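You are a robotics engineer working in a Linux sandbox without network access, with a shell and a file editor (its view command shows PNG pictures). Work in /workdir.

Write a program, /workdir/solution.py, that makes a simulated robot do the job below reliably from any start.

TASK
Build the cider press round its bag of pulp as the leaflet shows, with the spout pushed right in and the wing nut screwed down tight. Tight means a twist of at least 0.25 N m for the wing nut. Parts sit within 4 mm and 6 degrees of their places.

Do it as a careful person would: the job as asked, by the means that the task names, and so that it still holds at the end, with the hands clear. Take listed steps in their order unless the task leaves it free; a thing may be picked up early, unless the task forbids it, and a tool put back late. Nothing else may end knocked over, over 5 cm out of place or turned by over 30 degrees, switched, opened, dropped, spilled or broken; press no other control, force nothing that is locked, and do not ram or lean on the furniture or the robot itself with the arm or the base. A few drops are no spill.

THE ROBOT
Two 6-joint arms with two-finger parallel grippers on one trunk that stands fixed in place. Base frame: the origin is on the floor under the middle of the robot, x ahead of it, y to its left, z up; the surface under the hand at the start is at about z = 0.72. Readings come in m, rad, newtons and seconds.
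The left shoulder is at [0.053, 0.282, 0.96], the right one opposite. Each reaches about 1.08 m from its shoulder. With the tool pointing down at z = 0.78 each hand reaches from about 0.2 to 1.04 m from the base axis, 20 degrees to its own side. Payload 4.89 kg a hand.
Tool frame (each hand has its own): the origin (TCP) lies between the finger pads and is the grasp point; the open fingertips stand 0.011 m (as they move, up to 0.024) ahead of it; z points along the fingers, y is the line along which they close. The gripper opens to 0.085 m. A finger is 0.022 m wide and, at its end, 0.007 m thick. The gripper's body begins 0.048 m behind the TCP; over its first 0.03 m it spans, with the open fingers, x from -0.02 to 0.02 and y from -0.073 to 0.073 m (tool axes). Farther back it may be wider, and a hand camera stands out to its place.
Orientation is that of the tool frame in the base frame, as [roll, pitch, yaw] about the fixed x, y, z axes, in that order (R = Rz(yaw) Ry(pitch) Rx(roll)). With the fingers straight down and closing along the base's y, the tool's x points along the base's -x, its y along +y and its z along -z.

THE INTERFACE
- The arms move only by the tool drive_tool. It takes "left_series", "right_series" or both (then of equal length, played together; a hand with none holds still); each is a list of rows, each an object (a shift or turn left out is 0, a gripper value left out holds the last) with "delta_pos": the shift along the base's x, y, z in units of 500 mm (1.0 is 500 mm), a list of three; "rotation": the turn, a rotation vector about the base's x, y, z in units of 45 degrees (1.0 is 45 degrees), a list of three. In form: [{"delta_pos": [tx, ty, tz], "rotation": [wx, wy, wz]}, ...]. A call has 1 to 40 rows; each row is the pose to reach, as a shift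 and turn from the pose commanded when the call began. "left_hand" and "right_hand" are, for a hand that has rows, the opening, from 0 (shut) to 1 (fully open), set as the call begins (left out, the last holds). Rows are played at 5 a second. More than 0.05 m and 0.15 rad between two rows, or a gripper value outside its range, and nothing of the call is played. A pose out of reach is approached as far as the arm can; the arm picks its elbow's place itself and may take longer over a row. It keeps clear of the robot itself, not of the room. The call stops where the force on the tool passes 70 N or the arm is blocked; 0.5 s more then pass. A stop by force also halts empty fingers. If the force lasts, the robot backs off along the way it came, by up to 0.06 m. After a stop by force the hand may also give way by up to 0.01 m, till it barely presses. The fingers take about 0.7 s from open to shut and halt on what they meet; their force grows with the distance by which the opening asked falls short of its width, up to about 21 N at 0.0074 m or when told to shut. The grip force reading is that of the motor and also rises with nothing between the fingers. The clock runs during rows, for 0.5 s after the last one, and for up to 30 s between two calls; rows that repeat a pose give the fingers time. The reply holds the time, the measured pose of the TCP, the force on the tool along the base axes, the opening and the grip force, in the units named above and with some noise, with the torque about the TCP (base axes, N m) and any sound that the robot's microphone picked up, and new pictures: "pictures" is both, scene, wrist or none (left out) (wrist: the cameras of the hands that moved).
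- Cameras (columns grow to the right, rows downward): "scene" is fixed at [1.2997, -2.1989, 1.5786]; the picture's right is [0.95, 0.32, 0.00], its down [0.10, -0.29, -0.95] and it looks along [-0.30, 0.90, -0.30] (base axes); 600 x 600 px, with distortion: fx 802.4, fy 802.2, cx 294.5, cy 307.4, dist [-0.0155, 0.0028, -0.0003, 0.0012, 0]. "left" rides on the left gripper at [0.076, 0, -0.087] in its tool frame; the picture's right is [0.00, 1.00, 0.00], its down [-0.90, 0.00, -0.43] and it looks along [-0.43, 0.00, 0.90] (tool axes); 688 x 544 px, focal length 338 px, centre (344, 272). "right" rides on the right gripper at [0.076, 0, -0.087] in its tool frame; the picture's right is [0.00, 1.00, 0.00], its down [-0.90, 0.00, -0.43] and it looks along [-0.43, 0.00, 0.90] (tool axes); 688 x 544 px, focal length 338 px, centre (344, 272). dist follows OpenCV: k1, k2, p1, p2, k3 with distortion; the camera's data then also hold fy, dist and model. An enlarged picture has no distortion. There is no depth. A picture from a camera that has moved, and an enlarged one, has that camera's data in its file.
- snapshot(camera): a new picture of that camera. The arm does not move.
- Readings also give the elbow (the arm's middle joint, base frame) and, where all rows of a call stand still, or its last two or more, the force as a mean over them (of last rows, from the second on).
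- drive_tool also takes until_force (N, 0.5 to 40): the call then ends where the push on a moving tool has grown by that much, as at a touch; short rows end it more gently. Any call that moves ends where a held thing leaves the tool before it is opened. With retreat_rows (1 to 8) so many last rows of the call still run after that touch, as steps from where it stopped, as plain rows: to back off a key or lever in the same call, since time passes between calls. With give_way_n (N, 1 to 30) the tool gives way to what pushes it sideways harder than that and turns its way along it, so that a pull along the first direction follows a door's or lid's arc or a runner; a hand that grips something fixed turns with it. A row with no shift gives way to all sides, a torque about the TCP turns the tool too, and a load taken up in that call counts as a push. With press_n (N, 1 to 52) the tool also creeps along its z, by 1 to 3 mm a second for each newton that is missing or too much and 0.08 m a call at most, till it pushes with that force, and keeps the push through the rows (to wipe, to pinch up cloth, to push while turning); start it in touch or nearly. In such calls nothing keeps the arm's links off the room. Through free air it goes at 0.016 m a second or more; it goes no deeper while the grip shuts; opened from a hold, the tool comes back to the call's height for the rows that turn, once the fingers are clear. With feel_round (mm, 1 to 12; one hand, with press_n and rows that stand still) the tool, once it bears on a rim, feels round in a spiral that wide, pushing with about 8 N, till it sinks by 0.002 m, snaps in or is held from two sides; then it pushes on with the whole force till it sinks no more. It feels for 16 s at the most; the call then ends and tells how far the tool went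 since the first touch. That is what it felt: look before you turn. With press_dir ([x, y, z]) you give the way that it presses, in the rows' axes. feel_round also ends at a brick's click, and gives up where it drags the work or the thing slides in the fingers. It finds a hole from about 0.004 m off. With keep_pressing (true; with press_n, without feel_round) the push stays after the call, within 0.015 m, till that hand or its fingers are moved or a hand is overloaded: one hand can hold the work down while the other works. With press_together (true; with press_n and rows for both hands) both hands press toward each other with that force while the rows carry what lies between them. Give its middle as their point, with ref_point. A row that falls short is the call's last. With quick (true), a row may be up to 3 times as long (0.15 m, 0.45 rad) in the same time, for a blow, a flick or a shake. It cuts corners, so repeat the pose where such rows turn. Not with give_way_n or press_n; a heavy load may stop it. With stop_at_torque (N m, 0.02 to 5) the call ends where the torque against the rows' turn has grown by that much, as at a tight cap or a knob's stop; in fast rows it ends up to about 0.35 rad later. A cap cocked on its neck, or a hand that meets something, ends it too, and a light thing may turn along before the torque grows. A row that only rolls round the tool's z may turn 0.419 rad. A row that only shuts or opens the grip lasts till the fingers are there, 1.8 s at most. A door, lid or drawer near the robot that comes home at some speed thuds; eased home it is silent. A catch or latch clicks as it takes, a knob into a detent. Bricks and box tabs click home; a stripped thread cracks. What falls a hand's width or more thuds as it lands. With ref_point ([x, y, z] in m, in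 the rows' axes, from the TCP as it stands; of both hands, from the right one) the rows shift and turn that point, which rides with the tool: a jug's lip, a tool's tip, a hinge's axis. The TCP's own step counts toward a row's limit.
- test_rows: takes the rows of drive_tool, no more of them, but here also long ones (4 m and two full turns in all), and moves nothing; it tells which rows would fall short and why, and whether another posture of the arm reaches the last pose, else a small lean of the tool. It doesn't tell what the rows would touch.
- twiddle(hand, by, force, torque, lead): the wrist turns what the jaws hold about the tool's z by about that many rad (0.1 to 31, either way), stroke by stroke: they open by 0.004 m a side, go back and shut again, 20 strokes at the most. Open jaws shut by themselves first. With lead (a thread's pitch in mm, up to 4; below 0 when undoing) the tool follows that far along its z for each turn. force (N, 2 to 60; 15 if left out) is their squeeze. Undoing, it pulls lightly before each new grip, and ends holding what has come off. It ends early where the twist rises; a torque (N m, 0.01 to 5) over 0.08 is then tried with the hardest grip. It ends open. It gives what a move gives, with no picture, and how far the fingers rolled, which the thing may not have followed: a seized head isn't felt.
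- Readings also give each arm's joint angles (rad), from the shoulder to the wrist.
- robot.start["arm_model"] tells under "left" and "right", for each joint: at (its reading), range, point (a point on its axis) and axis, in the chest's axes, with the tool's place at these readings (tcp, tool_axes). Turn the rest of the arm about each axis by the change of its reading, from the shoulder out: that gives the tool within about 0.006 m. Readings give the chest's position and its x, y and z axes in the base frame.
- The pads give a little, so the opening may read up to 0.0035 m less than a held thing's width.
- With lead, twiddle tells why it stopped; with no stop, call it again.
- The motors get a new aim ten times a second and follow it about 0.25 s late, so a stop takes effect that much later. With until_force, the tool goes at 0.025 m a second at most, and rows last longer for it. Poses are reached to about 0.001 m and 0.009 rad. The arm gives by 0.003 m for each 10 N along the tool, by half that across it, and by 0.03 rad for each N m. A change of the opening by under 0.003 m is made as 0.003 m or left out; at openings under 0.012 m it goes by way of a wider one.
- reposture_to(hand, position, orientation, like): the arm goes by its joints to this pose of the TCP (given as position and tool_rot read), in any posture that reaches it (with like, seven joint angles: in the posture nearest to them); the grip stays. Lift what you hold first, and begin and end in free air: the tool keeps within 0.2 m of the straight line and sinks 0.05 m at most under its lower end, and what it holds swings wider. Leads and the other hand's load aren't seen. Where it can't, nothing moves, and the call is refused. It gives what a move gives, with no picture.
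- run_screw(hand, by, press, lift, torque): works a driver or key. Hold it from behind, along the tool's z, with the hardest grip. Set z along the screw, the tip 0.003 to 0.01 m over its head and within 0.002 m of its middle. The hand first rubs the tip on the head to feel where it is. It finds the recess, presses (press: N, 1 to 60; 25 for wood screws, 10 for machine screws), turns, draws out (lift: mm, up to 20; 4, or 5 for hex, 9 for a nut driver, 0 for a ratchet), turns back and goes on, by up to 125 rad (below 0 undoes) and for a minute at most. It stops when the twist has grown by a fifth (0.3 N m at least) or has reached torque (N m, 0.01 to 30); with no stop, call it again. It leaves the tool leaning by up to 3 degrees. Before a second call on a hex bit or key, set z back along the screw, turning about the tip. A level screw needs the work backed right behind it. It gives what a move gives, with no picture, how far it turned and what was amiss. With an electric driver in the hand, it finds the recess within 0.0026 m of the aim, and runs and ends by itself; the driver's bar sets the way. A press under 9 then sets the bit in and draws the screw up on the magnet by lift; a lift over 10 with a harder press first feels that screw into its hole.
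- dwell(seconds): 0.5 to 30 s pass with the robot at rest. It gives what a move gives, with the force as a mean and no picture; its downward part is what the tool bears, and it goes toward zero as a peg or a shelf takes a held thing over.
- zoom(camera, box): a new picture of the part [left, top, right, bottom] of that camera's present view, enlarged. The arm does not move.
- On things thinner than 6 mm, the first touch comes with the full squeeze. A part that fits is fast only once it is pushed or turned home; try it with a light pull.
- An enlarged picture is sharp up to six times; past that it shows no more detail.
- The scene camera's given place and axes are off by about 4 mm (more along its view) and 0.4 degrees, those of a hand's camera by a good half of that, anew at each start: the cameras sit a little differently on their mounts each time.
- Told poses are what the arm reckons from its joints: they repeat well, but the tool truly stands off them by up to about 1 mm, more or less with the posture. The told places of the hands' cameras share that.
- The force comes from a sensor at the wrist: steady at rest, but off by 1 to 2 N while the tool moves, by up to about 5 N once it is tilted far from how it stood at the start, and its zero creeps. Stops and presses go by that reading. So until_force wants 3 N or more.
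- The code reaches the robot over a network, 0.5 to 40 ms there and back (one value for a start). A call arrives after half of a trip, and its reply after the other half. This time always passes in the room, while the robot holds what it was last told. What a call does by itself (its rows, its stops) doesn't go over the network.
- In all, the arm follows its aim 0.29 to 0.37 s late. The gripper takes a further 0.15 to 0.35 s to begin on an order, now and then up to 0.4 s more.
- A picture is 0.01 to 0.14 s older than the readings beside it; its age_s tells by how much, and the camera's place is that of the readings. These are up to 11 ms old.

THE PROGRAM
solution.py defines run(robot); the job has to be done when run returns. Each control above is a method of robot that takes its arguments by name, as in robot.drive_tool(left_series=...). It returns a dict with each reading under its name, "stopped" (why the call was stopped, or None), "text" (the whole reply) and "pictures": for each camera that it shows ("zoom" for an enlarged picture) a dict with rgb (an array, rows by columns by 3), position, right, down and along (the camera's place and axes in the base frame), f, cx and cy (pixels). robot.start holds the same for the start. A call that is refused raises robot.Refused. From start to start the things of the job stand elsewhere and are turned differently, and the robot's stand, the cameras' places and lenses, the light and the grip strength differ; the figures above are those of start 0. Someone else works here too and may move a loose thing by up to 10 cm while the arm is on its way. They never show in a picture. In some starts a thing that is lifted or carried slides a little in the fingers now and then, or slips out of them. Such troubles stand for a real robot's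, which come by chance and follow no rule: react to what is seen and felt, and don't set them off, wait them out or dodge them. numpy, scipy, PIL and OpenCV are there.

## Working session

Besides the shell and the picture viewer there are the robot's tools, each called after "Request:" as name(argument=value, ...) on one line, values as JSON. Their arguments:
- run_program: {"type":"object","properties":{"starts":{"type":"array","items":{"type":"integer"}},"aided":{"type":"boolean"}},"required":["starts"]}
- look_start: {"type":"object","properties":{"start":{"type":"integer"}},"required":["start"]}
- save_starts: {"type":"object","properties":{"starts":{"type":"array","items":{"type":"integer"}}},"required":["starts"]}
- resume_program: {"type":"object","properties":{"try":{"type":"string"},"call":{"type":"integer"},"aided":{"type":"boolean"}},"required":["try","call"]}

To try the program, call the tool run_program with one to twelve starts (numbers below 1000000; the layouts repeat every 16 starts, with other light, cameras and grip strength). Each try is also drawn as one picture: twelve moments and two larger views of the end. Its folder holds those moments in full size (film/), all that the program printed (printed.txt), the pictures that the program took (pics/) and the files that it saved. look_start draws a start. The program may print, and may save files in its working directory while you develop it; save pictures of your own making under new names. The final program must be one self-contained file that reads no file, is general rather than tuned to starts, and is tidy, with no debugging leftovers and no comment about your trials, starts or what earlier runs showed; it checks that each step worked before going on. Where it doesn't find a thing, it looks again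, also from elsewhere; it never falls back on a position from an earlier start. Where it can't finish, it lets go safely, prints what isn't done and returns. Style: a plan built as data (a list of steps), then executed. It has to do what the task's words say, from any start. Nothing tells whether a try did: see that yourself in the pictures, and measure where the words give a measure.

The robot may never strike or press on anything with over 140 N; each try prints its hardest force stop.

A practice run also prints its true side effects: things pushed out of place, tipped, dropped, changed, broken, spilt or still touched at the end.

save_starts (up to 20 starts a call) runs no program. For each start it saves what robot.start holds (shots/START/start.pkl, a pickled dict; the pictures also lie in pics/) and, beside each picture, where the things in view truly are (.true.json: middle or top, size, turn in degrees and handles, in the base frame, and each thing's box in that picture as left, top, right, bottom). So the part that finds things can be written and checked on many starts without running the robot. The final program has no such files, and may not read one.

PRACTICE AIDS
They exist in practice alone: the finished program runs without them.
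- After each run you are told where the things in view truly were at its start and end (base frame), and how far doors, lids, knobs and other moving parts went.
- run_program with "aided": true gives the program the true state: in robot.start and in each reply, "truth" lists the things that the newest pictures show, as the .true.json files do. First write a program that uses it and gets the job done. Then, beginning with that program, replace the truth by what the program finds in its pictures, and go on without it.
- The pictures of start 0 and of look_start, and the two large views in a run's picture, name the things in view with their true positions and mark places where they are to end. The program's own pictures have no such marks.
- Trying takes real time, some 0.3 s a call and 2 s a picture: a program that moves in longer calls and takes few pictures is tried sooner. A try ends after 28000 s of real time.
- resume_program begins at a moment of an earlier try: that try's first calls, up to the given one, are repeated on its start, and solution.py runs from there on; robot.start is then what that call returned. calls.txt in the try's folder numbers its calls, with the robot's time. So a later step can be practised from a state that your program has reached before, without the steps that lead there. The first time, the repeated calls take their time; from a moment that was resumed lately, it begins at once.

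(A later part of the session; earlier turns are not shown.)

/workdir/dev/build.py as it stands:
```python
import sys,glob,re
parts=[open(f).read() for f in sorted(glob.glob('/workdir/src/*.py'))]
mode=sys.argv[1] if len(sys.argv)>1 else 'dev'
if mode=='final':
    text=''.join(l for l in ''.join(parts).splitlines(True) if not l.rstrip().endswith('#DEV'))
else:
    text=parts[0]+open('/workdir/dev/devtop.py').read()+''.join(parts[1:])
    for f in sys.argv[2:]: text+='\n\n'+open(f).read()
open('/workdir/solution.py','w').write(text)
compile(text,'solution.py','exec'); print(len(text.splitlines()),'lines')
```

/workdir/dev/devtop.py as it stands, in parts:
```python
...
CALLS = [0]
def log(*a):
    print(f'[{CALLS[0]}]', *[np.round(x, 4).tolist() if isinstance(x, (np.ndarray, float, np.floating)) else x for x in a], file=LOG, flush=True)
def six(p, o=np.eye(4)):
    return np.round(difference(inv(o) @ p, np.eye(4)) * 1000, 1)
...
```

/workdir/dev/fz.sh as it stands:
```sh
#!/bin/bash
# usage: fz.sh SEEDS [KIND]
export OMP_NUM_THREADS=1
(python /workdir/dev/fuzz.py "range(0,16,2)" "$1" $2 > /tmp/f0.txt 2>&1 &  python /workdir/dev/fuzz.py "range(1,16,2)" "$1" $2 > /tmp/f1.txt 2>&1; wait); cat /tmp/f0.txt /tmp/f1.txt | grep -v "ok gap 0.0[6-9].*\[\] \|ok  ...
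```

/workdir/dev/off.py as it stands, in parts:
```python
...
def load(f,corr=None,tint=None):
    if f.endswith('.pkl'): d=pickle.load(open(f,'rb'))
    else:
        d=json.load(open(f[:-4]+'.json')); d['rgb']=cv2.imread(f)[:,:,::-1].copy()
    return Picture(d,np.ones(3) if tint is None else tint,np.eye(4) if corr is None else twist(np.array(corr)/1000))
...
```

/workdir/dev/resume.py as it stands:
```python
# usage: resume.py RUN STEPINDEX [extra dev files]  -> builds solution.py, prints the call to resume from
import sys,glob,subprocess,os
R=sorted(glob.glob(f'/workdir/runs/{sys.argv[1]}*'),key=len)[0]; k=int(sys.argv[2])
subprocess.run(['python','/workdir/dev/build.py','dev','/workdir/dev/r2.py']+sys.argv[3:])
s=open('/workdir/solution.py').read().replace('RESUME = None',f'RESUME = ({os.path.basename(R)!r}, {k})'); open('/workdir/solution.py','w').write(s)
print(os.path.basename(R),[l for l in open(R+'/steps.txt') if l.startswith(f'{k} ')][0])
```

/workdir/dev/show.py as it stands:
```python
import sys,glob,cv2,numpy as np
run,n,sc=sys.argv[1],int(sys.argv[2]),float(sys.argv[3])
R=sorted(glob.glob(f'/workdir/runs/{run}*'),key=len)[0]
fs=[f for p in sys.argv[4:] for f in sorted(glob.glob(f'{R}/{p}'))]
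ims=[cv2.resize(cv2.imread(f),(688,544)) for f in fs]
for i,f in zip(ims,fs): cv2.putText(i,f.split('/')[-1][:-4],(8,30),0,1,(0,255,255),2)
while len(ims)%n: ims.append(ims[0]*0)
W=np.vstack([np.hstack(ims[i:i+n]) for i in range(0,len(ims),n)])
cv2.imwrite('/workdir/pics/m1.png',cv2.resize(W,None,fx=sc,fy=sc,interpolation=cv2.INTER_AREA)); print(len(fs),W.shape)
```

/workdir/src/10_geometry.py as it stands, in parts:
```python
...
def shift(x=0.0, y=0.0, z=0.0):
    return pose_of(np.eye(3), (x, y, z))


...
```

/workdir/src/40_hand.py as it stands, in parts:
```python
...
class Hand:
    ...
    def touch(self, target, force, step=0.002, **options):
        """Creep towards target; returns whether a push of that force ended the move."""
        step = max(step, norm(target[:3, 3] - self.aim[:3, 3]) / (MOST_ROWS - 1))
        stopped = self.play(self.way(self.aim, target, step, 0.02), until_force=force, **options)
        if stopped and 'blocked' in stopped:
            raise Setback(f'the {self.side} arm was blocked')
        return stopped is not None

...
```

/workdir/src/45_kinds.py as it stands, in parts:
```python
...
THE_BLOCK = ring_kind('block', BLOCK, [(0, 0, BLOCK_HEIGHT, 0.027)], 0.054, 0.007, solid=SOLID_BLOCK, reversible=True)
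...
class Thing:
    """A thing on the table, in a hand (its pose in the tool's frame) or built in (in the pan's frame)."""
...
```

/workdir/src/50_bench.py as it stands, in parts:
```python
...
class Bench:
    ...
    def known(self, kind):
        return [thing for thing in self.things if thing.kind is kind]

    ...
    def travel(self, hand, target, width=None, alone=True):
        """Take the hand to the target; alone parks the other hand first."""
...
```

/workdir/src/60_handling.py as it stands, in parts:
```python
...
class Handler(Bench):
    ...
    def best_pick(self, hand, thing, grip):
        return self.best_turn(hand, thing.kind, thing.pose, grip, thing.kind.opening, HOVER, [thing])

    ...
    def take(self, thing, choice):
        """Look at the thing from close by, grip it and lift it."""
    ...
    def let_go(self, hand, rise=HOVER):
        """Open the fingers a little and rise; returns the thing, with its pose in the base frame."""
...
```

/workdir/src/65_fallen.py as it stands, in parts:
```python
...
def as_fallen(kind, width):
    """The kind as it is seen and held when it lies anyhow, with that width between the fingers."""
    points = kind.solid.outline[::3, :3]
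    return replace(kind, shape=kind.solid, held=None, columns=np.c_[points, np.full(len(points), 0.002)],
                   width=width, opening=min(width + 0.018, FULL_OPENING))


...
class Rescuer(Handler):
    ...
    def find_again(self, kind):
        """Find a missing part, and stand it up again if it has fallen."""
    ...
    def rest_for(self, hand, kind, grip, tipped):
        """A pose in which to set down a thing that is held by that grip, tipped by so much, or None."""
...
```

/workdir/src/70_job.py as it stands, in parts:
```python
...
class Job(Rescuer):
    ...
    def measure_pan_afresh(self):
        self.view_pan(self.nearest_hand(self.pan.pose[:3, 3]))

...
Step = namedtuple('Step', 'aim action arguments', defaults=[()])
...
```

```bash
cd /workdir && cat > dev/s4.py <<'E'
_begin = begin
def begin(robot):
    job, first = _begin(robot)
    job.things = [t for t in job.things if t.kind is not THE_BLOCK]
    job.last_seen = np.array([0.7996, -0.236, 0.95])
    for h in job.hands: h.aim = h.tool
    CALLS[0] = 366
    return job, first
PLAN = PLAN[:24]
E
python dev/resume.py 036_start62 23 dev/s4.py; sed -n '364,368p' runs/036_start62/calls.txt
```

```text
2327 lines
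036_start62 23 353 slip the block on the spindle

364 775.2 s drive_tool
365 778.8 s drive_tool
366 778.8 s zoom
367 779.4 s zoom
368 782.3 s drive_tool
```

Request:
resume_program(try="036_start62", call=365)

```text
start 62: the program ran to its end; ended at 1035 s after 108 calls; force stops 0; side effects: none; picture: runs/038_start62/film.png
truly, at the start (base frame, m): press pan middle [0.453, -0.09, 0.84], turned -94.0 degrees; oak stave middle [0.597, -0.503, 0.79], turned -164.0 degrees; oak stave middle [0.581, -0.448, 0.79], turned -164.0 degrees; oak stave middle [0.564, -0.392, 0.79], turned -164.0 degrees; oak stave middle [0.548, -0.336, 0.79], turned -164.0 degrees; oak stave middle [0.535, -0.491, 0.79], turned -164.0 degrees; oak stave middle [0.519, -0.436, 0.79], turned -164.0 degrees; oak stave middle [0.502, -0.38, 0.79], turned -164.0 degrees; oak stave middle [0.604, 0.133, 0.79], turned -160.0 degrees; oak stave middle [0.584, 0.188, 0.79], turned -160.0 degrees; oak stave middle [0.564, 0.242, 0.79], turned -160.0 degrees; oak stave middle [0.544, 0.296, 0.79], turned -160.0 degrees; oak stave middle [0.542, 0.141, 0.79], turned -160.0 degrees; oak stave middle [0.522, 0.196, 0.79], turned -160.0 degrees; oak stave middle [0.502, 0.25, 0.79], turned -160.0 degrees; basket hoop middle [0.738, -0.5, 0.741], turned -2.0 degrees
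truly, at the end (base frame, m): press pan middle [0.459, -0.09, 0.84], turned -94.0 degrees; oak stave middle [0.527, -0.142, 0.834], turned 137.0 degrees; oak stave middle [0.499, -0.161, 0.834], turned 112.0 degrees; oak stave middle [0.466, -0.166, 0.834], turned 86.0 degrees; oak stave middle [0.543, -0.113, 0.834], turned 164.0 degrees; oak stave middle [0.434, -0.157, 0.834], turned -120.0 degrees; oak stave middle [0.545, -0.08, 0.834], turned 9.0 degrees; oak stave middle [0.533, -0.049, 0.834], turned -146.0 degrees; oak stave middle [0.397, -0.103, 0.834], turned -171.0 degrees; oak stave middle [0.409, -0.134, 0.834], turned -145.0 degrees; oak stave middle [0.509, -0.026, 0.834], turned -120.0 degrees; oak stave middle [0.477, -0.016, 0.834], turned -94.0 degrees; oak stave middle [0.443, -0.021, 0.834], turned 112.0 degrees; oak stave middle [0.416, -0.041, 0.834], turned -42.0 degrees; oak stave middle [0.4, -0.07, 0.834], turned 163.0 degrees; basket hoop middle [0.472, -0.091, 0.903], turned -94.0 degrees
Setback while trying to slip the block on the spindle: the block was not where it had been.
ALL DONE
```

```bash
cd /workdir/runs/038_start62 && grep -v "spot \|stroke\|fine \|\] nut \|cands" log.txt | cut -c1-190 | head -40; awk -F'[][]' '$2>=412 && $2<=426' trace.txt | cut -c1-200
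```

```text
[366] == slip the block on the spindle 183
[367] confirm block 0.0 [-6.0, -6.0, 0.0, 0.0, -0.0, -0.0]
[417] NOTE fallen block 0.9455 [0.4715, -0.0919, 0.9171] [-0.0021, 0.0004, 1.0] [-0.9959, 0.0904, -0.0022]
[417] NOTE pick left 0.054 0.0 0.0022 0.0 [-0.0, 0.0, 0.0252]
[425] NOTE rest 0.0 [600.0, 40.0, 719.8, -0.0, -0.0, -2356.2]
[446] NOTE fallen block 0.9227 [0.6002, 0.0409, 0.7325] [0.0004, 0.0009, 1.0] [-0.7929, -0.6093, 0.0009]
[446] choice block 1.1234 left [0.0, 0.0, 27.2, 0.0, 0.0, 0.0] [600.2, 40.9, 719.8, -0.0, -0.0, -1701.0]
[449] close block 0.025 [2.4, 0.5, -0.0, -0.0, -0.0, 0.2]
[449] SETBACK the block was not where it had been 
[454] view pan right 0.9796 [0.4, 1.9, 0.0, 0.0, 0.0, -3.2]
[455] confirm block 0.0125 [4.7, -5.3, -0.0, -0.0, 0.0, -0.0]
[458] choice block 1.1254 left [-3.0, 0.0, 29.3, 0.0, -250.0, 0.0] [599.3, -24.1, 719.8, -0.0, 0.0, -2583.2]
[461] close block 0.8625 [-0.7, -1.7, 0.0, -0.0, 0.0, 23.4]
[467] fingers block 0.5875 0.5875 [-0.1, 1.0, -0.2, 0.1, -2.1, -0.4] [-0.2, 1.1, -0.2, -0.4, -3.6, 0.9]
[468] pan left 0.2333 0.1069 [-0.3, -1.7, -0.0, 0.0, 0.0, 2.3]
[471] lower block [0.1, 0.2, 0.1, -3.7, -1.1, 1.3] [0.2, -0.9, 2.7]
[474] confirm block 0.7875 [0.2, 0.4, -0.0, -0.0, 0.0, 0.0]
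[474] ALL DONE
[412] t 885.8 right [0.3826, -0.08, 1.2381] [-3.136, 0.3, 3.019] w 0.0853 F [1.21, 0.51, -1.21] M [-0.05, 0.15, -0.06] {'right_hand': 1.0} None []
[414] t 889.8 right [0.4627, -0.18, 1.2383] [-3.136, 0.3, -1.661] w 0.0853 F [-0.01, 0.52, 0.02] M [-0.11, -0.02, -0.05] {'right_hand': 1.0} None []
[416] t 893.5 right [0.5587, -0.1059, 1.238] [3.14, 0.302, -0.169] w 0.0853 F [0.86, 0.23, 0.63] M [-0.02, 0.17, -0.02] {'right_hand': 1.0} None []
[418] t 901.2 right [0.3874, -0.5267, 1.2017] [3.142, 0.014, -3.007] w 0.0853 F [1.1, 0.4, 0.2] M [-0.04, 0.17, -0.02] {} None []
[419] t 902.5 right [0.3797, -0.5453, 1.2] [3.142, 0.0, -3.137] w 0.0853 F [0.84, 0.11, -0.18] M [-0.04, 0.18, -0.01] {} None []
[420] t 908.2 left [0.46, -0.0158, 1.051] [3.14, -0.002, 0.3] w 0.0721 F [0.1, 0.3, 1.1] M [-0.07, 0.02, -0.02] {'left_hand': 0.8470588235294116} None []
[421] t 909.9 left [0.4715, -0.0922, 0.9993] [-3.14, -0.002, -0.084] w 0.0721 F [0.3, -0.2, 1.6] M [0.02, 0.03, -0.01] {'left_hand': 0.8470588235294116} None []
[422] t 910.9 left [0.4712, -0.0912, 0.9692] [-3.14, -0.002, -0.093] w 0.0721 F [0.4, -0.2, 1.2] M [0.01, 0.06, 0.0] {} None []
[423] t 913.6 left [0.4718, -0.0921, 0.9293] [-3.14, -0.002, -0.093] w 0.0721 F [0.4, -0.3, 1.1] M [0.03, 0.05, 0.0] {'until_force': 6} None []
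[424] t 915.8 left [0.4718, -0.092, 0.9294] [3.142, -0.003, -0.093] w 0.0532 F [0.31, -0.19, 1.07] M [0.02, 0.04, -0.01] {'left_hand': 0.0} None []
[425] t 919.2 left [0.4719, -0.0917, 0.9988] [3.142, -0.003, -0.093] w 0.0532 F [0.0, 0.1, 0.4] M [-0.04, 0.0, -0.02] {'until_force': 12} None []
[426] t 923.5 left [0.6005, 0.0395, 0.7847] [3.141, -0.002, 0.787] w 0.0532 F [-0.4, 0.0, 0.7] M [-0.03, -0.06, 0.0] {} None []
```

```bash
cd /workdir/runs/038_start62 && head -5 calls.txt | cut -c1-100; sed -n '358,372p' calls.txt | cut -c1-100; head -4 trace.txt | cut -c1-200; ls | grep "^m" | tr '\n' ' '; cd /workdir; python dev/show.py 038_start62 3 0.5 'm367*' 'm4*fallen*' 'm449*'
```

```text
1 3.6 s drive_tool
2 7.5 s drive_tool
3 7.5 s snapshot
4 12.4 s drive_tool
5 12.4 s snapshot
358 765.5 s drive_tool
359 767.7 s drive_tool
360 769.6 s drive_tool
361 774.2 s drive_tool
362 775.5 s drive_tool
363 776.6 s drive_tool
364 778.1 s drive_tool
365 781.6 s drive_tool
366 781.8 s zoom
367 786.2 s drive_tool
368 786.3 s snapshot
369 786.6 s zoom
370 789.7 s drive_tool
371 793.9 s drive_tool
372 793.9 s snapshot
[368] t 786.2 right [0.5801, -0.3299, 1.2196] [-3.142, 0.0, -3.138] w 0.0853 F [1.27, -0.06, 0.28] M [-0.03, 0.19, -0.02] {'right_hand': 1.0} None []
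[371] t 789.7 right [0.3798, -0.5456, 1.1999] [-3.142, 0.0, -3.138] w 0.0853 F [0.47, -0.06, -0.35] M [-0.04, 0.19, -0.03] {} None []
[372] t 793.9 left [0.5801, 0.1998, 1.2194] [-3.14, 0.0, -3.136] w 0.0853 F [0.15, -0.93, 0.86] M [0.04, -0.01, -0.02] {'left_hand': 1.0} None []
[374] t 797.7 left [0.3802, 0.546, 1.2005] [-3.14, 0.0, -3.136] w 0.0853 F [0.16, 0.0, 0.42] M [0.1, 0.11, -0.02] {} None []
m367_set_block.jpg m370_block.jpg m382_block.jpg m386_block.jpg m390_block.jpg m417_fallen.jpg m446_fallen.jpg m449_close_block.jpg m454_view.jpg m455_set_block.jpg m458_block.jpg m461_close_block.jpg m467_held_block.jpg m468_pan.jpg m474_set_block.jpg marks.pkl 4 (1088, 2064, 3)
```

View /workdir/pics/m1.png

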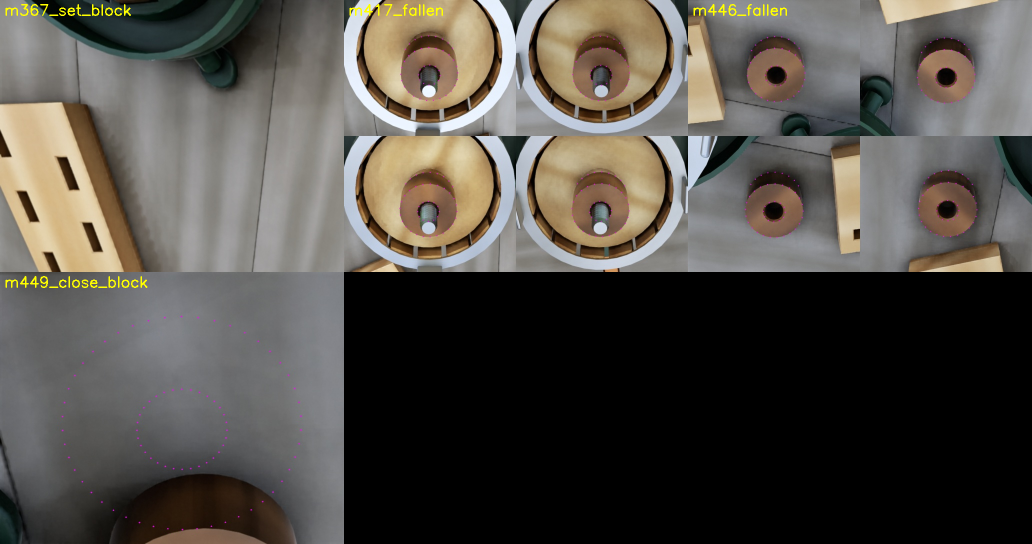

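```bash
cd /workdir && cat > dev/s5.py <<'E'
def stand_on_edge(job):
    thing = job.known(THE_BLOCK)[0] if job.known(THE_BLOCK) else job.find_again(THE_BLOCK) or job.known(THE_BLOCK)[0]
    hand = job.hands[1]
    job.take(thing, max((job.best_pick(hand, thing, g) for g in THE_BLOCK.grips[3:5]), key=lambda c: c.rating))
    kind, grip = as_fallen(THE_BLOCK, 0.054), inv(hand.load.pose)
    hand.load = Thing(kind, hand.load.pose)
    pose = job.rest_for(hand, kind, grip, 1.52)
    log('EMU rest', six(pose))
    job.travel(hand, shift(z=0.04) @ pose @ grip)
    hand.touch(shift(z=-0.02) @ pose @ grip, 4)
    job.let_go(hand)
    job.measure_pan_afresh()
PLAN = PLAN[:23] + [Step('emulate', stand_on_edge), PLAN[23]]
E
python dev/resume.py 036_start62 23 dev/s5.py
```

```text
2331 lines
036_start62 23 353 slip the block on the spindle
```

Request:
resume_program(try="036_start62", call=353)

```text
start 62: the program ran to its end; ended at 1000 s after 112 calls; force stops 0; side effects: none; picture: runs/039_start62/film.png
truly, at the start (base frame, m): press pan middle [0.453, -0.09, 0.84], turned -94.0 degrees; oak stave middle [0.597, -0.503, 0.79], turned -164.0 degrees; oak stave middle [0.581, -0.448, 0.79], turned -164.0 degrees; oak stave middle [0.564, -0.392, 0.79], turned -164.0 degrees; oak stave middle [0.548, -0.336, 0.79], turned -164.0 degrees; oak stave middle [0.535, -0.491, 0.79], turned -164.0 degrees; oak stave middle [0.519, -0.436, 0.79], turned -164.0 degrees; oak stave middle [0.502, -0.38, 0.79], turned -164.0 degrees; oak stave middle [0.604, 0.133, 0.79], turned -160.0 degrees; oak stave middle [0.584, 0.188, 0.79], turned -160.0 degrees; oak stave middle [0.564, 0.242, 0.79], turned -160.0 degrees; oak stave middle [0.544, 0.296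, 0.79], turned -160.0 degrees; oak stave middle [0.542, 0.141, 0.79], turned -160.0 degrees; oak stave middle [0.522, 0.196, 0.79], turned -160.0 degrees; oak stave middle [0.502, 0.25, 0.79], turned -160.0 degrees; basket hoop middle [0.738, -0.5, 0.741], turned -2.0 degrees
truly, at the end (base frame, m): press pan middle [0.459, -0.09, 0.84], turned -94.0 degrees; oak stave middle [0.527, -0.142, 0.834], turned 137.0 degrees; oak stave middle [0.499, -0.161, 0.834], turned 112.0 degrees; oak stave middle [0.466, -0.166, 0.834], turned 86.0 degrees; oak stave middle [0.543, -0.113, 0.834], turned 164.0 degrees; oak stave middle [0.434, -0.157, 0.834], turned -120.0 degrees; oak stave middle [0.545, -0.08, 0.834], turned 9.0 degrees; oak stave middle [0.533, -0.049, 0.834], turned -146.0 degrees; oak stave middle [0.397, -0.103, 0.834], turned -171.0 degrees; oak stave middle [0.409, -0.134, 0.834], turned -145.0 degrees; oak stave middle [0.509, -0.026, 0.834], turned -120.0 degrees; oak stave middle [0.477, -0.016, 0.834], turned -94.0 degrees; oak stave middle [0.443, -0.021, 0.834], turned 112.0 degrees; oak stave middle [0.416, -0.041, 0.834], turned -42.0 degrees; oak stave middle [0.4, -0.07, 0.834], turned 163.0 degrees; basket hoop middle [0.472, -0.091, 0.903], turned -94.0 degrees
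Setback while trying to slip the block on the spindle: the block was not where it had been.
ALL DONE
```

```bash
cd /workdir/runs/039_start62 && grep -v "spot \|stroke\|fine \|\] nut \|cands" log.txt | cut -c1-190 | head -40; N=$(grep "NOTE pick" log.txt | head -1 | cut -d']' -f1 | tr -d '['); awk -F'[][]' -v n=$N '$2>=n && $2<=n+10' trace.txt | cut -c1-120
```

```text
[353] == emulate 185
[356] close block 0.9625 [-0.4, 0.0, 0.0, -0.0, -0.0, 0.3]
[360] EMU rest [800.0, -253.0, 746.7, -1171.7, 1171.7, 1232.8]
[366] view pan right 0.9796 [0.4, 1.9, 0.0, 0.0, 0.0, -2.8]
[366] == slip the block on the spindle 314
[367] confirm block 0.0125 [3.5, -6.5, 0.0, 0.0, -0.0, -0.0]
[413] NOTE fallen block 0.907 [0.8002, -0.2357, 0.746] [0.0035, 1.0, -0.0004] [0.9109, -0.0034, -0.4127]
[413] NOTE pick right 0.054 0.0 0.5315 1.0472 [-0.0075, 0.0129, 0.0216]
[418] NOTE rest 0.0 [760.0, -240.0, 719.8, 0.0, 0.0, 3141.6]
[439] NOTE fallen block 0.9455 [0.7601, -0.2403, 0.7334] [-0.002, 0.0006, 1.0] [-0.5623, -0.8269, -0.0006]
[439] choice block 1.1139 right [0.0, 0.0, 27.2, 0.0, 0.0, 0.0] [760.1, -240.3, 719.8, 0.0, 0.0, -597.2]
[442] close block 0.0 [-4.0, -4.0, 0.0, 0.0, 0.0, 0.0]
[442] SETBACK the block was not where it had been 
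[446] view pan right 0.9796 [-0.2, 0.1, -0.0, -0.0, 0.0, -0.1]
[447] confirm block 0.075 [-9.4, -9.5, -3.6, 0.0, -0.0, 9.0]
[450] choice block 1.1139 right [0.0, 0.0, 27.2, 0.0, 0.0, 0.0] [697.3, -239.1, 719.8, 0.0, -0.0, -525.7]
[452] close block 0.9375 [-1.0, -0.3, 0.0, 0.0, -0.0, -0.5]
[458] fingers block 0.675 0.6875 [0.3, 0.1, -0.1, -0.0, -0.4, 0.0] [0.4, 0.1, -0.2, -0.1, 1.3, 0.0]
[459] pan right 0.3083 0.1763 [0.4, -0.3, -0.0, -0.0, 0.0, -1.2]
[462] lower block [0.2, -0.3, 0.1, 1.6, -0.4, -4.9] [0.7, 0.0, 0.2]
[465] confirm block 0.8625 [0.2, -0.4, 0.4, -0.0, -0.0, 0.1]
[465] ALL DONE
[414] t 883.8 right [0.7921, -0.2792, 0.8211] [-3.025, 0.52, -1.515] w 0.0721 F [1.1, 0.7, -0.2] M [-0.03, 0.16, 0.04] {
[415] t 884.9 right [0.7952, -0.2641, 0.7956] [-3.025, 0.52, -1.513] w 0.0721 F [0.3, -0.3, 0.3] M [0.07, 0.06, 0.0] {} 
[416] t 887.7 right [0.799, -0.2444, 0.7605] [-3.035, 0.522, -1.524] w 0.0721 F [1.5, 0.3, -0.6] M [0.04, 0.2, 0.07] {'u
[417] t 889.7 right [0.799, -0.2445, 0.7605] [-3.035, 0.522, -1.524] w 0.0532 F [1.36, 0.34, -0.31] M [0.01, 0.18, 0.06]
[418] t 891.0 right [0.7988, -0.2447, 0.7703] [-3.035, 0.522, -1.524] w 0.0532 F [1.5, 0.2, -0.6] M [0.03, 0.21, 0.05] {
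[419] t 897.6 right [0.7672, -0.2532, 0.7815] [-3.133, -1.045, 2.084] w 0.0532 F [1.9, -1.0, 1.1] M [-0.05, 0.08, 0.08] 
[420] t 902.5 right [0.7674, -0.2523, 0.7426] [-3.131, -1.045, 2.082] w 0.0532 F [1.6, -0.4, 2.5] M [-0.04, 0.15, 0.11] 
[421] t 903.9 right [0.7674, -0.2522, 0.7426] [-3.131, -1.045, 2.082] w 0.066 F [2.0, -0.44, 1.41] M [-0.02, 0.12, 0.1] 
[422] t 905.3 right [0.7673, -0.2523, 0.8122] [-3.131, -1.045, 2.082] w 0.066 F [1.7, 0.2, 0.7] M [-0.05, 0.14, 0.12] {}
[423] t 910.5 right [0.7854, -0.1654, 1.0931] [3.105, 0.262, 1.095] w 0.0853 F [0.39, 0.41, 0.37] M [-0.09, 0.15, -0.05]
```

```bash
cd /workdir && bash dev/fz.sh "[0]" 2>&1 | tail -12 | cut -c1-160; python dev/build.py dev dev/r2.py; awk 'length>120' src/*.py | grep -v "#DEV" | head
```

```text
2 0 None None ok gap 0.111 [['NOTE room', 1.0158884331802807, 'left', [0.0, 0.0, 0.0, 0.0, 0.0, 150.0]]] 19s
4 0 None None ok gap 0.076 [['brace', -0.2, 0.89]] 17s
5 0 None None ok gap 0.089 [['relay', 'spout']] 18s
7 0 None None ok gap 0.075 [['relay', 'spout']] 24s
15 0 None None ok gap 0.083 [['NOTE room', 0.9676958797651597, 'right', [0.0, 0.0, 0.0, 0.0, 0.0, -150.0]], ['relay', 'wing nut']] 15s
16
2316 lines
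```

Request:
run_program(starts=[64,65,66,67,68,69])

```text
start 64: the program ran to its end; ended at 1183 s after 554 calls; force stops 0; side effects: none; picture: runs/040_start64/film.png
truly, at the start (base frame, m): press pan middle [0.488, -0.076, 0.84], turned 95.0 degrees; oak stave middle [0.517, -0.447, 0.79], turned 174.0 degrees; oak stave middle [0.523, -0.39, 0.79], turned 174.0 degrees; oak stave middle [0.53, -0.332, 0.79], turned 174.0 degrees; oak stave middle [0.536, -0.274, 0.79], turned 174.0 degrees; oak stave middle [0.464, -0.412, 0.79], turned 174.0 degrees; oak stave middle [0.471, -0.355, 0.79], turned 174.0 degrees; oak stave middle [0.477, -0.297, 0.79], turned 174.0 degrees; oak stave middle [0.523, 0.11, 0.79], turned -177.0 degrees; oak stave middle [0.52, 0.167, 0.79], turned -177.0 degrees; oak stave middle [0.517, 0.225, 0.79], turned -177.0 degrees; oak stave middle [0.514, 0.283, 0.79], turned -177.0 degrees; oak stave middle [0.466, 0.136, 0.79], turned -177.0 degrees; oak stave middle [0.463, 0.193, 0.79], turned -177.0 degrees; oak stave middle [0.46, 0.251, 0.79], turned -177.0 degrees; basket hoop middle [0.699, -0.425, 0.741], turned -52.0 degrees
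truly, at the end (base frame, m): press pan middle [0.482, -0.077, 0.84], turned 94.0 degrees; oak stave middle [0.414, -0.13, 0.834], turned 43.0 degrees; oak stave middle [0.442, -0.148, 0.834], turned -111.0 degrees; oak stave middle [0.475, -0.153, 0.834], turned 94.0 degrees; oak stave middle [0.541, -0.056, 0.834], turned 17.0 degrees; oak stave middle [0.507, -0.143, 0.834], turned 120.0 degrees; oak stave middle [0.531, -0.12, 0.834], turned 146.0 degrees; oak stave middle [0.543, -0.089, 0.834], turned -8.0 degrees; oak stave middle [0.463, -0.003, 0.834], turned -85.0 degrees; oak stave middle [0.432, -0.013, 0.834], turned -60.0 degrees; oak stave middle [0.407, -0.036, 0.834], turned -34.0 degrees; oak stave middle [0.497, -0.008, 0.834], turned -111.0 degrees; oak stave middle [0.395, -0.067, 0.834], turned 172.0 degrees; oak stave middle [0.398, -0.101, 0.834], turned -163.0 degrees; oak stave middle [0.524, -0.027, 0.834], turned -137.0 degrees; basket hoop middle [0.47, -0.078, 0.903], turned -86.0 degrees
Setback while trying to push the spout into its socket: the fingers did not close on the spout.
Setback while trying to push the spout into its socket: the spout was not where it had been.
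ALL DONE

start 65: the program ran to its end; ended at 1234 s after 585 calls; force stops 0; side effects: none; picture: runs/040_start65/film.png
truly, at the start (base frame, m): press pan middle [0.577, -0.145, 0.84], turned 76.0 degrees; oak stave middle [0.494, -0.527, 0.79], turned 163.0 degrees; oak stave middle [0.511, -0.472, 0.79], turned 163.0 degrees; oak stave middle [0.527, -0.416, 0.79], turned 163.0 degrees; oak stave middle [0.544, -0.361, 0.79], turned 163.0 degrees; oak stave middle [0.449, -0.484, 0.79], turned 163.0 degrees; oak stave middle [0.465, -0.428, 0.79], turned 163.0 degrees; oak stave middle [0.482, -0.372, 0.79], turned 163.0 degrees; oak stave middle [0.57, 0.107, 0.79], turned -152.0 degrees; oak stave middle [0.543, 0.158, 0.79], turned -152.0 degrees; oak stave middle [0.515, 0.209, 0.79], turned -152.0 degrees; oak stave middle [0.488, 0.261, 0.79], turned -152.0 degrees; oak stave middle [0.507, 0.106, 0.79], turned -152.0 degrees; oak stave middle [0.48, 0.158, 0.79], turned -152.0 degrees; oak stave middle [0.452, 0.209, 0.79], turned -152.0 degrees; basket hoop middle [0.687, -0.582, 0.741], turned 9.0 degrees
truly, at the end (base frame, m): press pan middle [0.506, -0.121, 0.84], turned 73.0 degrees; oak stave middle [0.443, -0.173, 0.834], turned 47.0 degrees; oak stave middle [0.473, -0.189, 0.834], turned -107.0 degrees; oak stave middle [0.505, -0.192, 0.834], turned -81.0 degrees; oak stave middle [0.563, -0.09, 0.834], turned 22.0 degrees; oak stave middle [0.537, -0.179, 0.834], turned -55.0 degrees; oak stave middle [0.569, -0.123, 0.834], turned -4.0 degrees; oak stave middle [0.559, -0.155, 0.834], turned -30.0 degrees; oak stave middle [0.452, -0.056, 0.834], turned -56.0 degrees; oak stave middle [0.429, -0.08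, 0.834], turned -30.0 degrees; oak stave middle [0.483, -0.044, 0.834], turned -81.0 degrees; oak stave middle [0.419, -0.113, 0.834], turned 176.0 degrees; oak stave middle [0.544, -0.062, 0.834], turned 48.0 degrees; oak stave middle [0.516, -0.046, 0.834], turned -107.0 degrees; oak stave middle [0.424, -0.145, 0.834], turned -158.0 degrees; basket hoop middle [0.494, -0.117, 0.903], turned 74.0 degrees
Setback while trying to calibrate the right camera: the pan is not where it was.
Setback while trying to stand stave 10 in its pocket: the stave slipped from the right hand.
Setback while trying to slip the washer on the spindle: the washer slipped from the right hand.
ALL DONE

start 66: the program ran to its end; ended at 1151 s after 557 calls; force stops 0; side effects: none; picture: runs/040_start66/film.png
truly, at the start (base frame, m): press pan middle [0.442, -0.096, 0.84], turned -4.0 degrees; oak stave middle [0.609, -0.521, 0.79], turned -179.0 degrees; oak stave middle [0.608, -0.463, 0.79], turned -179.0 degrees; oak stave middle [0.607, -0.405, 0.79], turned -179.0 degrees; oak stave middle [0.606, -0.347, 0.79], turned -179.0 degrees; oak stave middle [0.553, -0.494, 0.79], turned -179.0 degrees; oak stave middle [0.552, -0.436, 0.79], turned -179.0 degrees; oak stave middle [0.55, -0.378, 0.79], turned -179.0 degrees; oak stave middle [0.579, 0.111, 0.79], turned 179.0 degrees; oak stave middle [0.581, 0.169, 0.79], turned 179.0 degrees; oak stave middle [0.582, 0.227, 0.79], turned 179.0 degrees; oak stave middle [0.583, 0.285, 0.79], turned 179.0 degrees; oak stave middle [0.524, 0.141, 0.79], turned 179.0 degrees; oak stave middle [0.525, 0.199, 0.79], turned 179.0 degrees; oak stave middle [0.527, 0.257, 0.79], turned 179.0 degrees; basket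 hoop middle [0.764, -0.374, 0.741], turned 22.0 degrees
truly, at the end (base frame, m): press pan middle [0.448, -0.092, 0.84], turned 2.0 degrees; oak stave middle [0.516, -0.11, 0.834], turned 155.0 degrees; oak stave middle [0.523, -0.077, 0.834], turned -178.0 degrees; oak stave middle [0.497, -0.137, 0.834], turned 130.0 degrees; oak stave middle [0.515, -0.045, 0.834], turned -153.0 degrees; oak stave middle [0.467, -0.152, 0.834], turned 104.0 degrees; oak stave middle [0.403, -0.139, 0.834], turned -127.0 degrees; oak stave middle [0.433, -0.153, 0.834], turned 79.0 degrees; oak stave middle [0.463, -0.006, 0.834], turned -101.0 degrees; oak stave middle [0.429, -0.006, 0.834], turned -76.0 degrees; oak stave middle [0.4, -0.022, 0.834], turned 130.0 degrees; oak stave middle [0.379, -0.049, 0.834], turned 156.0 degrees; oak stave middle [0.373, -0.082, 0.834], turned -178.0 degrees; oak stave middle [0.493, -0.019, 0.834], turned -127.0 degrees; oak stave middle [0.381, -0.113, 0.834], turned -153.0 degrees; basket hoop middle [0.448, -0.08, 0.903], turned 2.0 degrees
ALL DONE

start 67: the program ran to its end; ended at 1169 s after 528 calls; force stops 0; side effects: none; picture: runs/040_start67/film.png
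truly, at the start (base frame, m): press pan middle [0.526, -0.144, 0.84], turned -89.0 degrees; oak stave middle [0.506, -0.505, 0.79], turned 166.0 degrees; oak stave middle [0.52, -0.448, 0.79], turned 166.0 degrees; oak stave middle [0.534, -0.392, 0.79], turned 166.0 degrees; oak stave middle [0.548, -0.336, 0.79], turned 166.0 degrees; oak stave middle [0.459, -0.463, 0.79], turned 166.0 degrees; oak stave middle [0.473, -0.407, 0.79], turned 166.0 degrees; oak stave middle [0.487, -0.35, 0.79], turned 166.0 degrees; oak stave middle [0.454, 0.091, 0.79], turned 154.0 degrees; oak stave middle [0.479, 0.144, 0.79], turned 154.0 degrees; oak stave middle [0.504, 0.196, 0.79], turned 154.0 degrees; oak stave middle [0.529, 0.248, 0.79], turned 154.0 degrees; oak stave middle [0.416, 0.142, 0.79], turned 154.0 degrees; oak stave middle [0.441, 0.194, 0.79], turned 154.0 degrees; oak stave middle [0.466, 0.246, 0.79], turned 154.0 degrees; basket hoop middle [0.705, -0.544, 0.741], turned 17.0 degrees
truly, at the end (base frame, m): press pan middle [0.53, -0.145, 0.84], turned -89.0 degrees; oak stave middle [0.47, -0.163, 0.834], turned 14.0 degrees; oak stave middle [0.485, -0.193, 0.834], turned 40.0 degrees; oak stave middle [0.512, -0.213, 0.834], turned 66.0 degrees; oak stave middle [0.544, -0.22, 0.834], turned 91.0 degrees; oak stave middle [0.577, -0.211, 0.834], turned 117.0 degrees; oak stave middle [0.603, -0.19, 0.834], turned 143.0 degrees; oak stave middle [0.616, -0.16, 0.834], turned 169.0 degrees; oak stave middle [0.574, -0.076, 0.834], turned 66.0 degrees; oak stave middle [0.6, -0.097, 0.834], turned 40.0 degrees; oak stave middle [0.541, -0.07, 0.834], turned 91.0 degrees; oak stave middle [0.508, -0.078, 0.834], turned -63.0 degrees; oak stave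 middle [0.615, -0.126, 0.834], turned -166.0 degrees; oak stave middle [0.483, -0.099, 0.834], turned -37.0 degrees; oak stave middle [0.469, -0.129, 0.834], turned 168.0 degrees; basket hoop middle [0.542, -0.143, 0.903], turned -89.0 degrees
Setback while trying to find the leaflet: the leaflet could not be found.
Setback while trying to find the leaflet: the leaflet could not be found.
ALL DONE

start 68: the program ran to its end; ended at 1145 s after 528 calls; force stops 0; side effects: none; picture: runs/040_start68/film.png
truly, at the start (base frame, m): press pan middle [0.501, -0.172, 0.84], turned 107.0 degrees; oak stave middle [0.537, -0.591, 0.79], turned 167.0 degrees; oak stave middle [0.549, -0.534, 0.79], turned 167.0 degrees; oak stave middle [0.562, -0.477, 0.79], turned 167.0 degrees; oak stave middle [0.575, -0.421, 0.79], turned 167.0 degrees; oak stave middle [0.488, -0.55, 0.79], turned 167.0 degrees; oak stave middle [0.501, -0.493, 0.79], turned 167.0 degrees; oak stave middle [0.514, -0.437, 0.79], turned 167.0 degrees; oak stave middle [0.449, 0.059, 0.79], turned 158.0 degrees; oak stave middle [0.471, 0.113, 0.79], turned 158.0 degrees; oak stave middle [0.492, 0.167, 0.79], turned 158.0 degrees; oak stave middle [0.514, 0.221, 0.79], turned 158.0 degrees; oak stave middle [0.408, 0.107, 0.79], turned 158.0 degrees; oak stave middle [0.43, 0.161, 0.79], turned 158.0 degrees; oak stave middle [0.451, 0.215, 0.79], turned 158.0 degrees; basket hoop middle [0.749, -0.586, 0.741], turned -36.0 degrees
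truly, at the end (base frame, m): press pan middle [0.494, -0.176, 0.84], turned 106.0 degrees; oak stave middle [0.532, -0.235, 0.834], turned -48.0 degrees; oak stave middle [0.47, -0.253, 0.834], turned -99.0 degrees; oak stave middle [0.503, -0.252, 0.834], turned 106.0 degrees; oak stave middle [0.551, -0.207, 0.834], turned 158.0 degrees; oak stave middle [0.439, -0.24, 0.834], turned 55.0 degrees; oak stave middle [0.416, -0.216, 0.834], turned -151.0 degrees; oak stave middle [0.407, -0.183, 0.834], turned -177.0 degrees; oak stave middle [0.525, -0.118, 0.834], turned 55.0 degrees; oak stave middle [0.556, -0.175, 0.834], turned -177.0 degrees; oak stave middle [0.432, -0.124, 0.834], turned 132.0 degrees; oak stave middle [0.461, -0.107, 0.834], turned -74.0 degrees; oak stave middle [0.547, -0.143, 0.834], turned 29.0 degrees; oak stave middle [0.495, -0.105, 0.834], turned 80.0 degrees; oak stave middle [0.413, -0.151, 0.834], turned -23.0 degrees; basket hoop middle [0.482, -0.179, 0.903], turned 106.0 degrees
ALL DONE

start 69: the program ran to its end; ended at 1080 s after 510 calls; force stops 0; side effects: none; picture: runs/040_start69/film.png
truly, at the start (base frame, m): press pan middle [0.495, -0.193, 0.84], turned -87.0 degrees; oak stave middle [0.547, -0.581, 0.79], turned 176.0 degrees; oak stave middle [0.552, -0.523, 0.79], turned 176.0 degrees; oak stave middle [0.556, -0.465, 0.79], turned 176.0 degrees; oak stave middle [0.561, -0.407, 0.79], turned 176.0 degrees; oak stave middle [0.494, -0.547, 0.79], turned 176.0 degrees; oak stave middle [0.498, -0.489, 0.79], turned 176.0 degrees; oak stave middle [0.503, -0.432, 0.79], turned 176.0 degrees; oak stave middle [0.531, 0.075, 0.79], turned -174.0 degrees; oak stave middle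 [0.525, 0.132, 0.79], turned -174.0 degrees; oak stave middle [0.519, 0.19, 0.79], turned -174.0 degrees; oak stave middle [0.514, 0.248, 0.79], turned -174.0 degrees; oak stave middle [0.473, 0.098, 0.79], turned -174.0 degrees; oak stave middle [0.467, 0.156, 0.79], turned -174.0 degrees; oak stave middle [0.461, 0.213, 0.79], turned -174.0 degrees; basket hoop middle [0.723, -0.549, 0.741], turned -134.0 degrees
truly, at the end (base frame, m): press pan middle [0.501, -0.192, 0.84], turned -87.0 degrees; oak stave middle [0.55, -0.257, 0.834], turned 119.0 degrees; oak stave middle [0.518, -0.266, 0.834], turned 93.0 degrees; oak stave middle [0.485, -0.261, 0.834], turned 67.0 degrees; oak stave middle [0.575, -0.236, 0.834], turned 145.0 degrees; oak stave middle [0.442, -0.212, 0.834], turned -164.0 degrees; oak stave middle [0.458, -0.242, 0.834], turned -138.0 degrees; oak stave middle [0.44, -0.179, 0.834], turned 170.0 degrees; oak stave middle [0.542, -0.123, 0.834], turned -113.0 degrees; oak stave middle [0.587, -0.204, 0.834], turned -10.0 degrees; oak stave middle [0.478, -0.126, 0.834], turned -61.0 degrees; oak stave middle [0.452, -0.149, 0.834], turned 145.0 degrees; oak stave middle [0.57, -0.142, 0.834], turned 42.0 degrees; oak stave middle [0.586, -0.172, 0.834], turned -164.0 degrees; oak stave middle [0.51, -0.117, 0.834], turned -87.0 degrees; basket hoop middle [0.514, -0.191, 0.903], turned -87.0 degrees
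ALL DONE
```

```bash
cd /workdir && head -14 runs/040_start67/log.txt | cut -c1-150; python dev/mg.py 040 2>&1 | cut -c1-170 | grep -v "^fingers\|close stave"; grep -h "\] leaflet" runs/0[1-4]*/log.txt | awk '{print $3}' | sort -n | tr '\n' ' ' | cut -c1-700; python dev/show.py 040_start67 3 0.6 'm003_leaf*' 'm005_leaf*' 'm02*_leaf*'
```

```text
[0] == find the leaflet 184
[3] leaflet 0.4643 [369.7, -478.1, 720.0, -0.0, 0.0, 13.7]
[5] leaflet 0.5929 [370.1, -532.9, 720.0, -0.0, 0.0, 15.1]
[8] leaflet 0.2857 [497.7, 329.1, 720.0, 0.0, 0.0, 14.8]
[10] leaflet 0.35 [670.4, 344.0, 720.0, -0.0, -0.0, -0.0]
[10] SETBACK the leaflet could not be found 
[15] leaflet 0.4571 [382.7, -481.7, 720.0, -0.0, 0.0, -22.5]
[17] leaflet 0.5286 [381.1, -534.8, 720.0, -0.0, 0.0, -20.0]
[20] leaflet 0.2786 [496.9, 333.5, 720.0, 0.0, 0.0, 6.0]
[22] leaflet 0.3286 [670.1, 342.8, 720.0, -0.0, -0.0, -1.0]
[22] SETBACK the leaflet could not be found 
[27] leaflet 0.65 [381.4, -537.6, 720.0, 0.0, 0.0, -24.3]
[27] == find the pan 242
[30] spot pan right 0.7793 0.9833 0.6667 0.4624 [542.7, -146.1, 720.0, 0.0, -0.0, -3124.5]
cal view           thr 0.30 n  60 med 0.89 low: 0.53(040:65#47) 0.74(040:65#29) 0.74(040:66#16) | rejected 5 0.06(040:65#10) 0.03(040:65#16)
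close block        thr 0.40 n   6 med 0.99 low: 0.90(040:67#358) 0.95(040:68#350) 0.97(040:64#382) | rejected 0 
close hoop         thr 0.40 n   6 med 0.86 low: 0.62(040:64#350) 0.82(040:65#356) 0.86(040:66#320) | rejected 0 
close plate        thr 0.40 n   6 med 0.95 low: 0.92(040:65#373) 0.93(040:67#342) 0.95(040:68#336) | rejected 0 
close spout        thr 0.40 n   7 med 1.00 low: 0.98(040:64#88) 1.00(040:64#67) 1.00(040:65#79) | rejected 1 0.00(040:64#78)
close washer       thr 0.40 n   7 med 0.95 low: 0.89(040:65#420) 0.91(040:65#404) 0.95(040:66#368) | rejected 0 
close wing nut     thr 0.40 n   6 med 0.93 low: 0.91(040:66#408) 0.93(040:64#414) 0.93(040:65#437) | rejected 0 
confirm block      thr 0.45 n   6 med 0.86 low: 0.84(040:64#395) 0.85(040:68#363) 0.85(040:69#352) | rejected 0 
confirm hoop       thr 0.45 n   6 med 0.89 low: 0.88(040:66#333) 0.89(040:64#363) 0.89(040:65#369) | rejected 0 
confirm plate      thr 0.45 n   6 med 0.78 low: 0.75(040:66#349) 0.76(040:68#348) 0.78(040:64#379) | rejected 0 
confirm stave      thr 0.45 n  85 med 0.93 low: 0.57(040:65#259) 0.84(040:64#309) 0.86(040:65#120) | rejected 0 
confirm washer     thr 0.45 n   6 med 0.91 low: 0.88(040:65#434) 0.88(040:68#378) 0.89(040:64#411) | rejected 1 0.06(040:65#415)
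confirm wing nut   thr 0.45 n   6 med 0.86 low: 0.84(040:67#405) 0.84(040:68#396) 0.86(040:66#423) | rejected 0 
leaflet            thr 0.60 n   6 med 0.74 low: 0.65(040:67#27) 0.66(040:64#3) 0.71(040:68#3) | rejected 8 0.59(040:67#5) 0.53(040:67#17)
nut                thr 0.40 n  72 med 0.77 low: 0.67(040:68#439) 0.67(040:68#449) 0.68(040:68#429) | rejected 0 
socket             thr 0.50 n  11 med 1.00 low: 0.60(040:69#82) 0.67(040:64#104) 0.97(040:66#90) | rejected 1 0.27(040:67#100)
spot block         thr 0.45 n   6 med 1.00 low: 0.99(040:67#75) 1.00(040:64#57) 1.00(040:65#71) | rejected 0 
spot hoop          thr 0.45 n   6 med 0.97 low: 0.94(040:68#54) 0.96(040:69#55) 0.97(040:67#73) | rejected 0 
spot pan           thr 0.33 n   7 med 0.98 low: 0.89(040:69#13) 0.94(040:64#12) 0.98(040:65#23) | rejected 2 0.00(040:69#6) 0.00(040:68#6)
spot plate         thr 0.45 n   6 med 1.00 low: 1.00(040:64#63) 1.00(040:65#77) 1.00(040:66#56) | rejected 1 0.00(040:68#55)
spot rack          thr 0.45 n  14 med 0.88 low: 0.66(040:68#39) 0.74(040:65#51) 0.78(040:66#39) | rejected 17 0.18(040:65#52) 0.14(040:65#53)
spot spout         thr 0.70 n   7 med 0.99 low: 0.90(040:69#59) 0.94(040:67#77) 0.97(040:65#73) | rejected 0 
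spot washer        thr 0.45 n   7 med 1.00 low: 1.00(040:64#58) 1.00(040:65#418) 1.00(040:65#72) | rejected 0 
spot wing nut      thr 0.45 n   6 med 0.71 low: 0.62(040:67#74) 0.69(040:68#56) 0.70(040:66#58) | rejected 1 0.10(040:66#57)
spout              thr 0.40 n   6 med 1.00 low: 0.82(040:65#100) 1.00(040:64#110) 1.00(040:66#96) | rejected 0 
view pan           thr 0.60 n  25 med 0.95 low: 0.92(040:64#76) 0.92(040:64#96) 0.92(040:69#92) | rejected 1 0.05(040:65#20)
0.2786 0.2857 0.3286 0.35 0.4571 0.4643 0.5286 0.55 0.5929 0.65 0.6643 0.6786 0.6786 0.7071 0.7357 0.7357 0.7429 0.7429 0.75 0.7571 0.7714 0.7786 0.7786 0.7857 0.7857 0.8 0.8071 0.8143 0.8143 0.8143 0.8214 0.8214 0.8214 0.8286 0.8286 0.8357 0.8357 0.8429 0.85 0.8643 0.8643 0.8857 0.9 0.9143 0.9143 0.9143 0.9214 0.9214 0.9214 0.9357 0.9571 0.9714 0.9714 0.9786 
5 (1088, 2064, 3)
```

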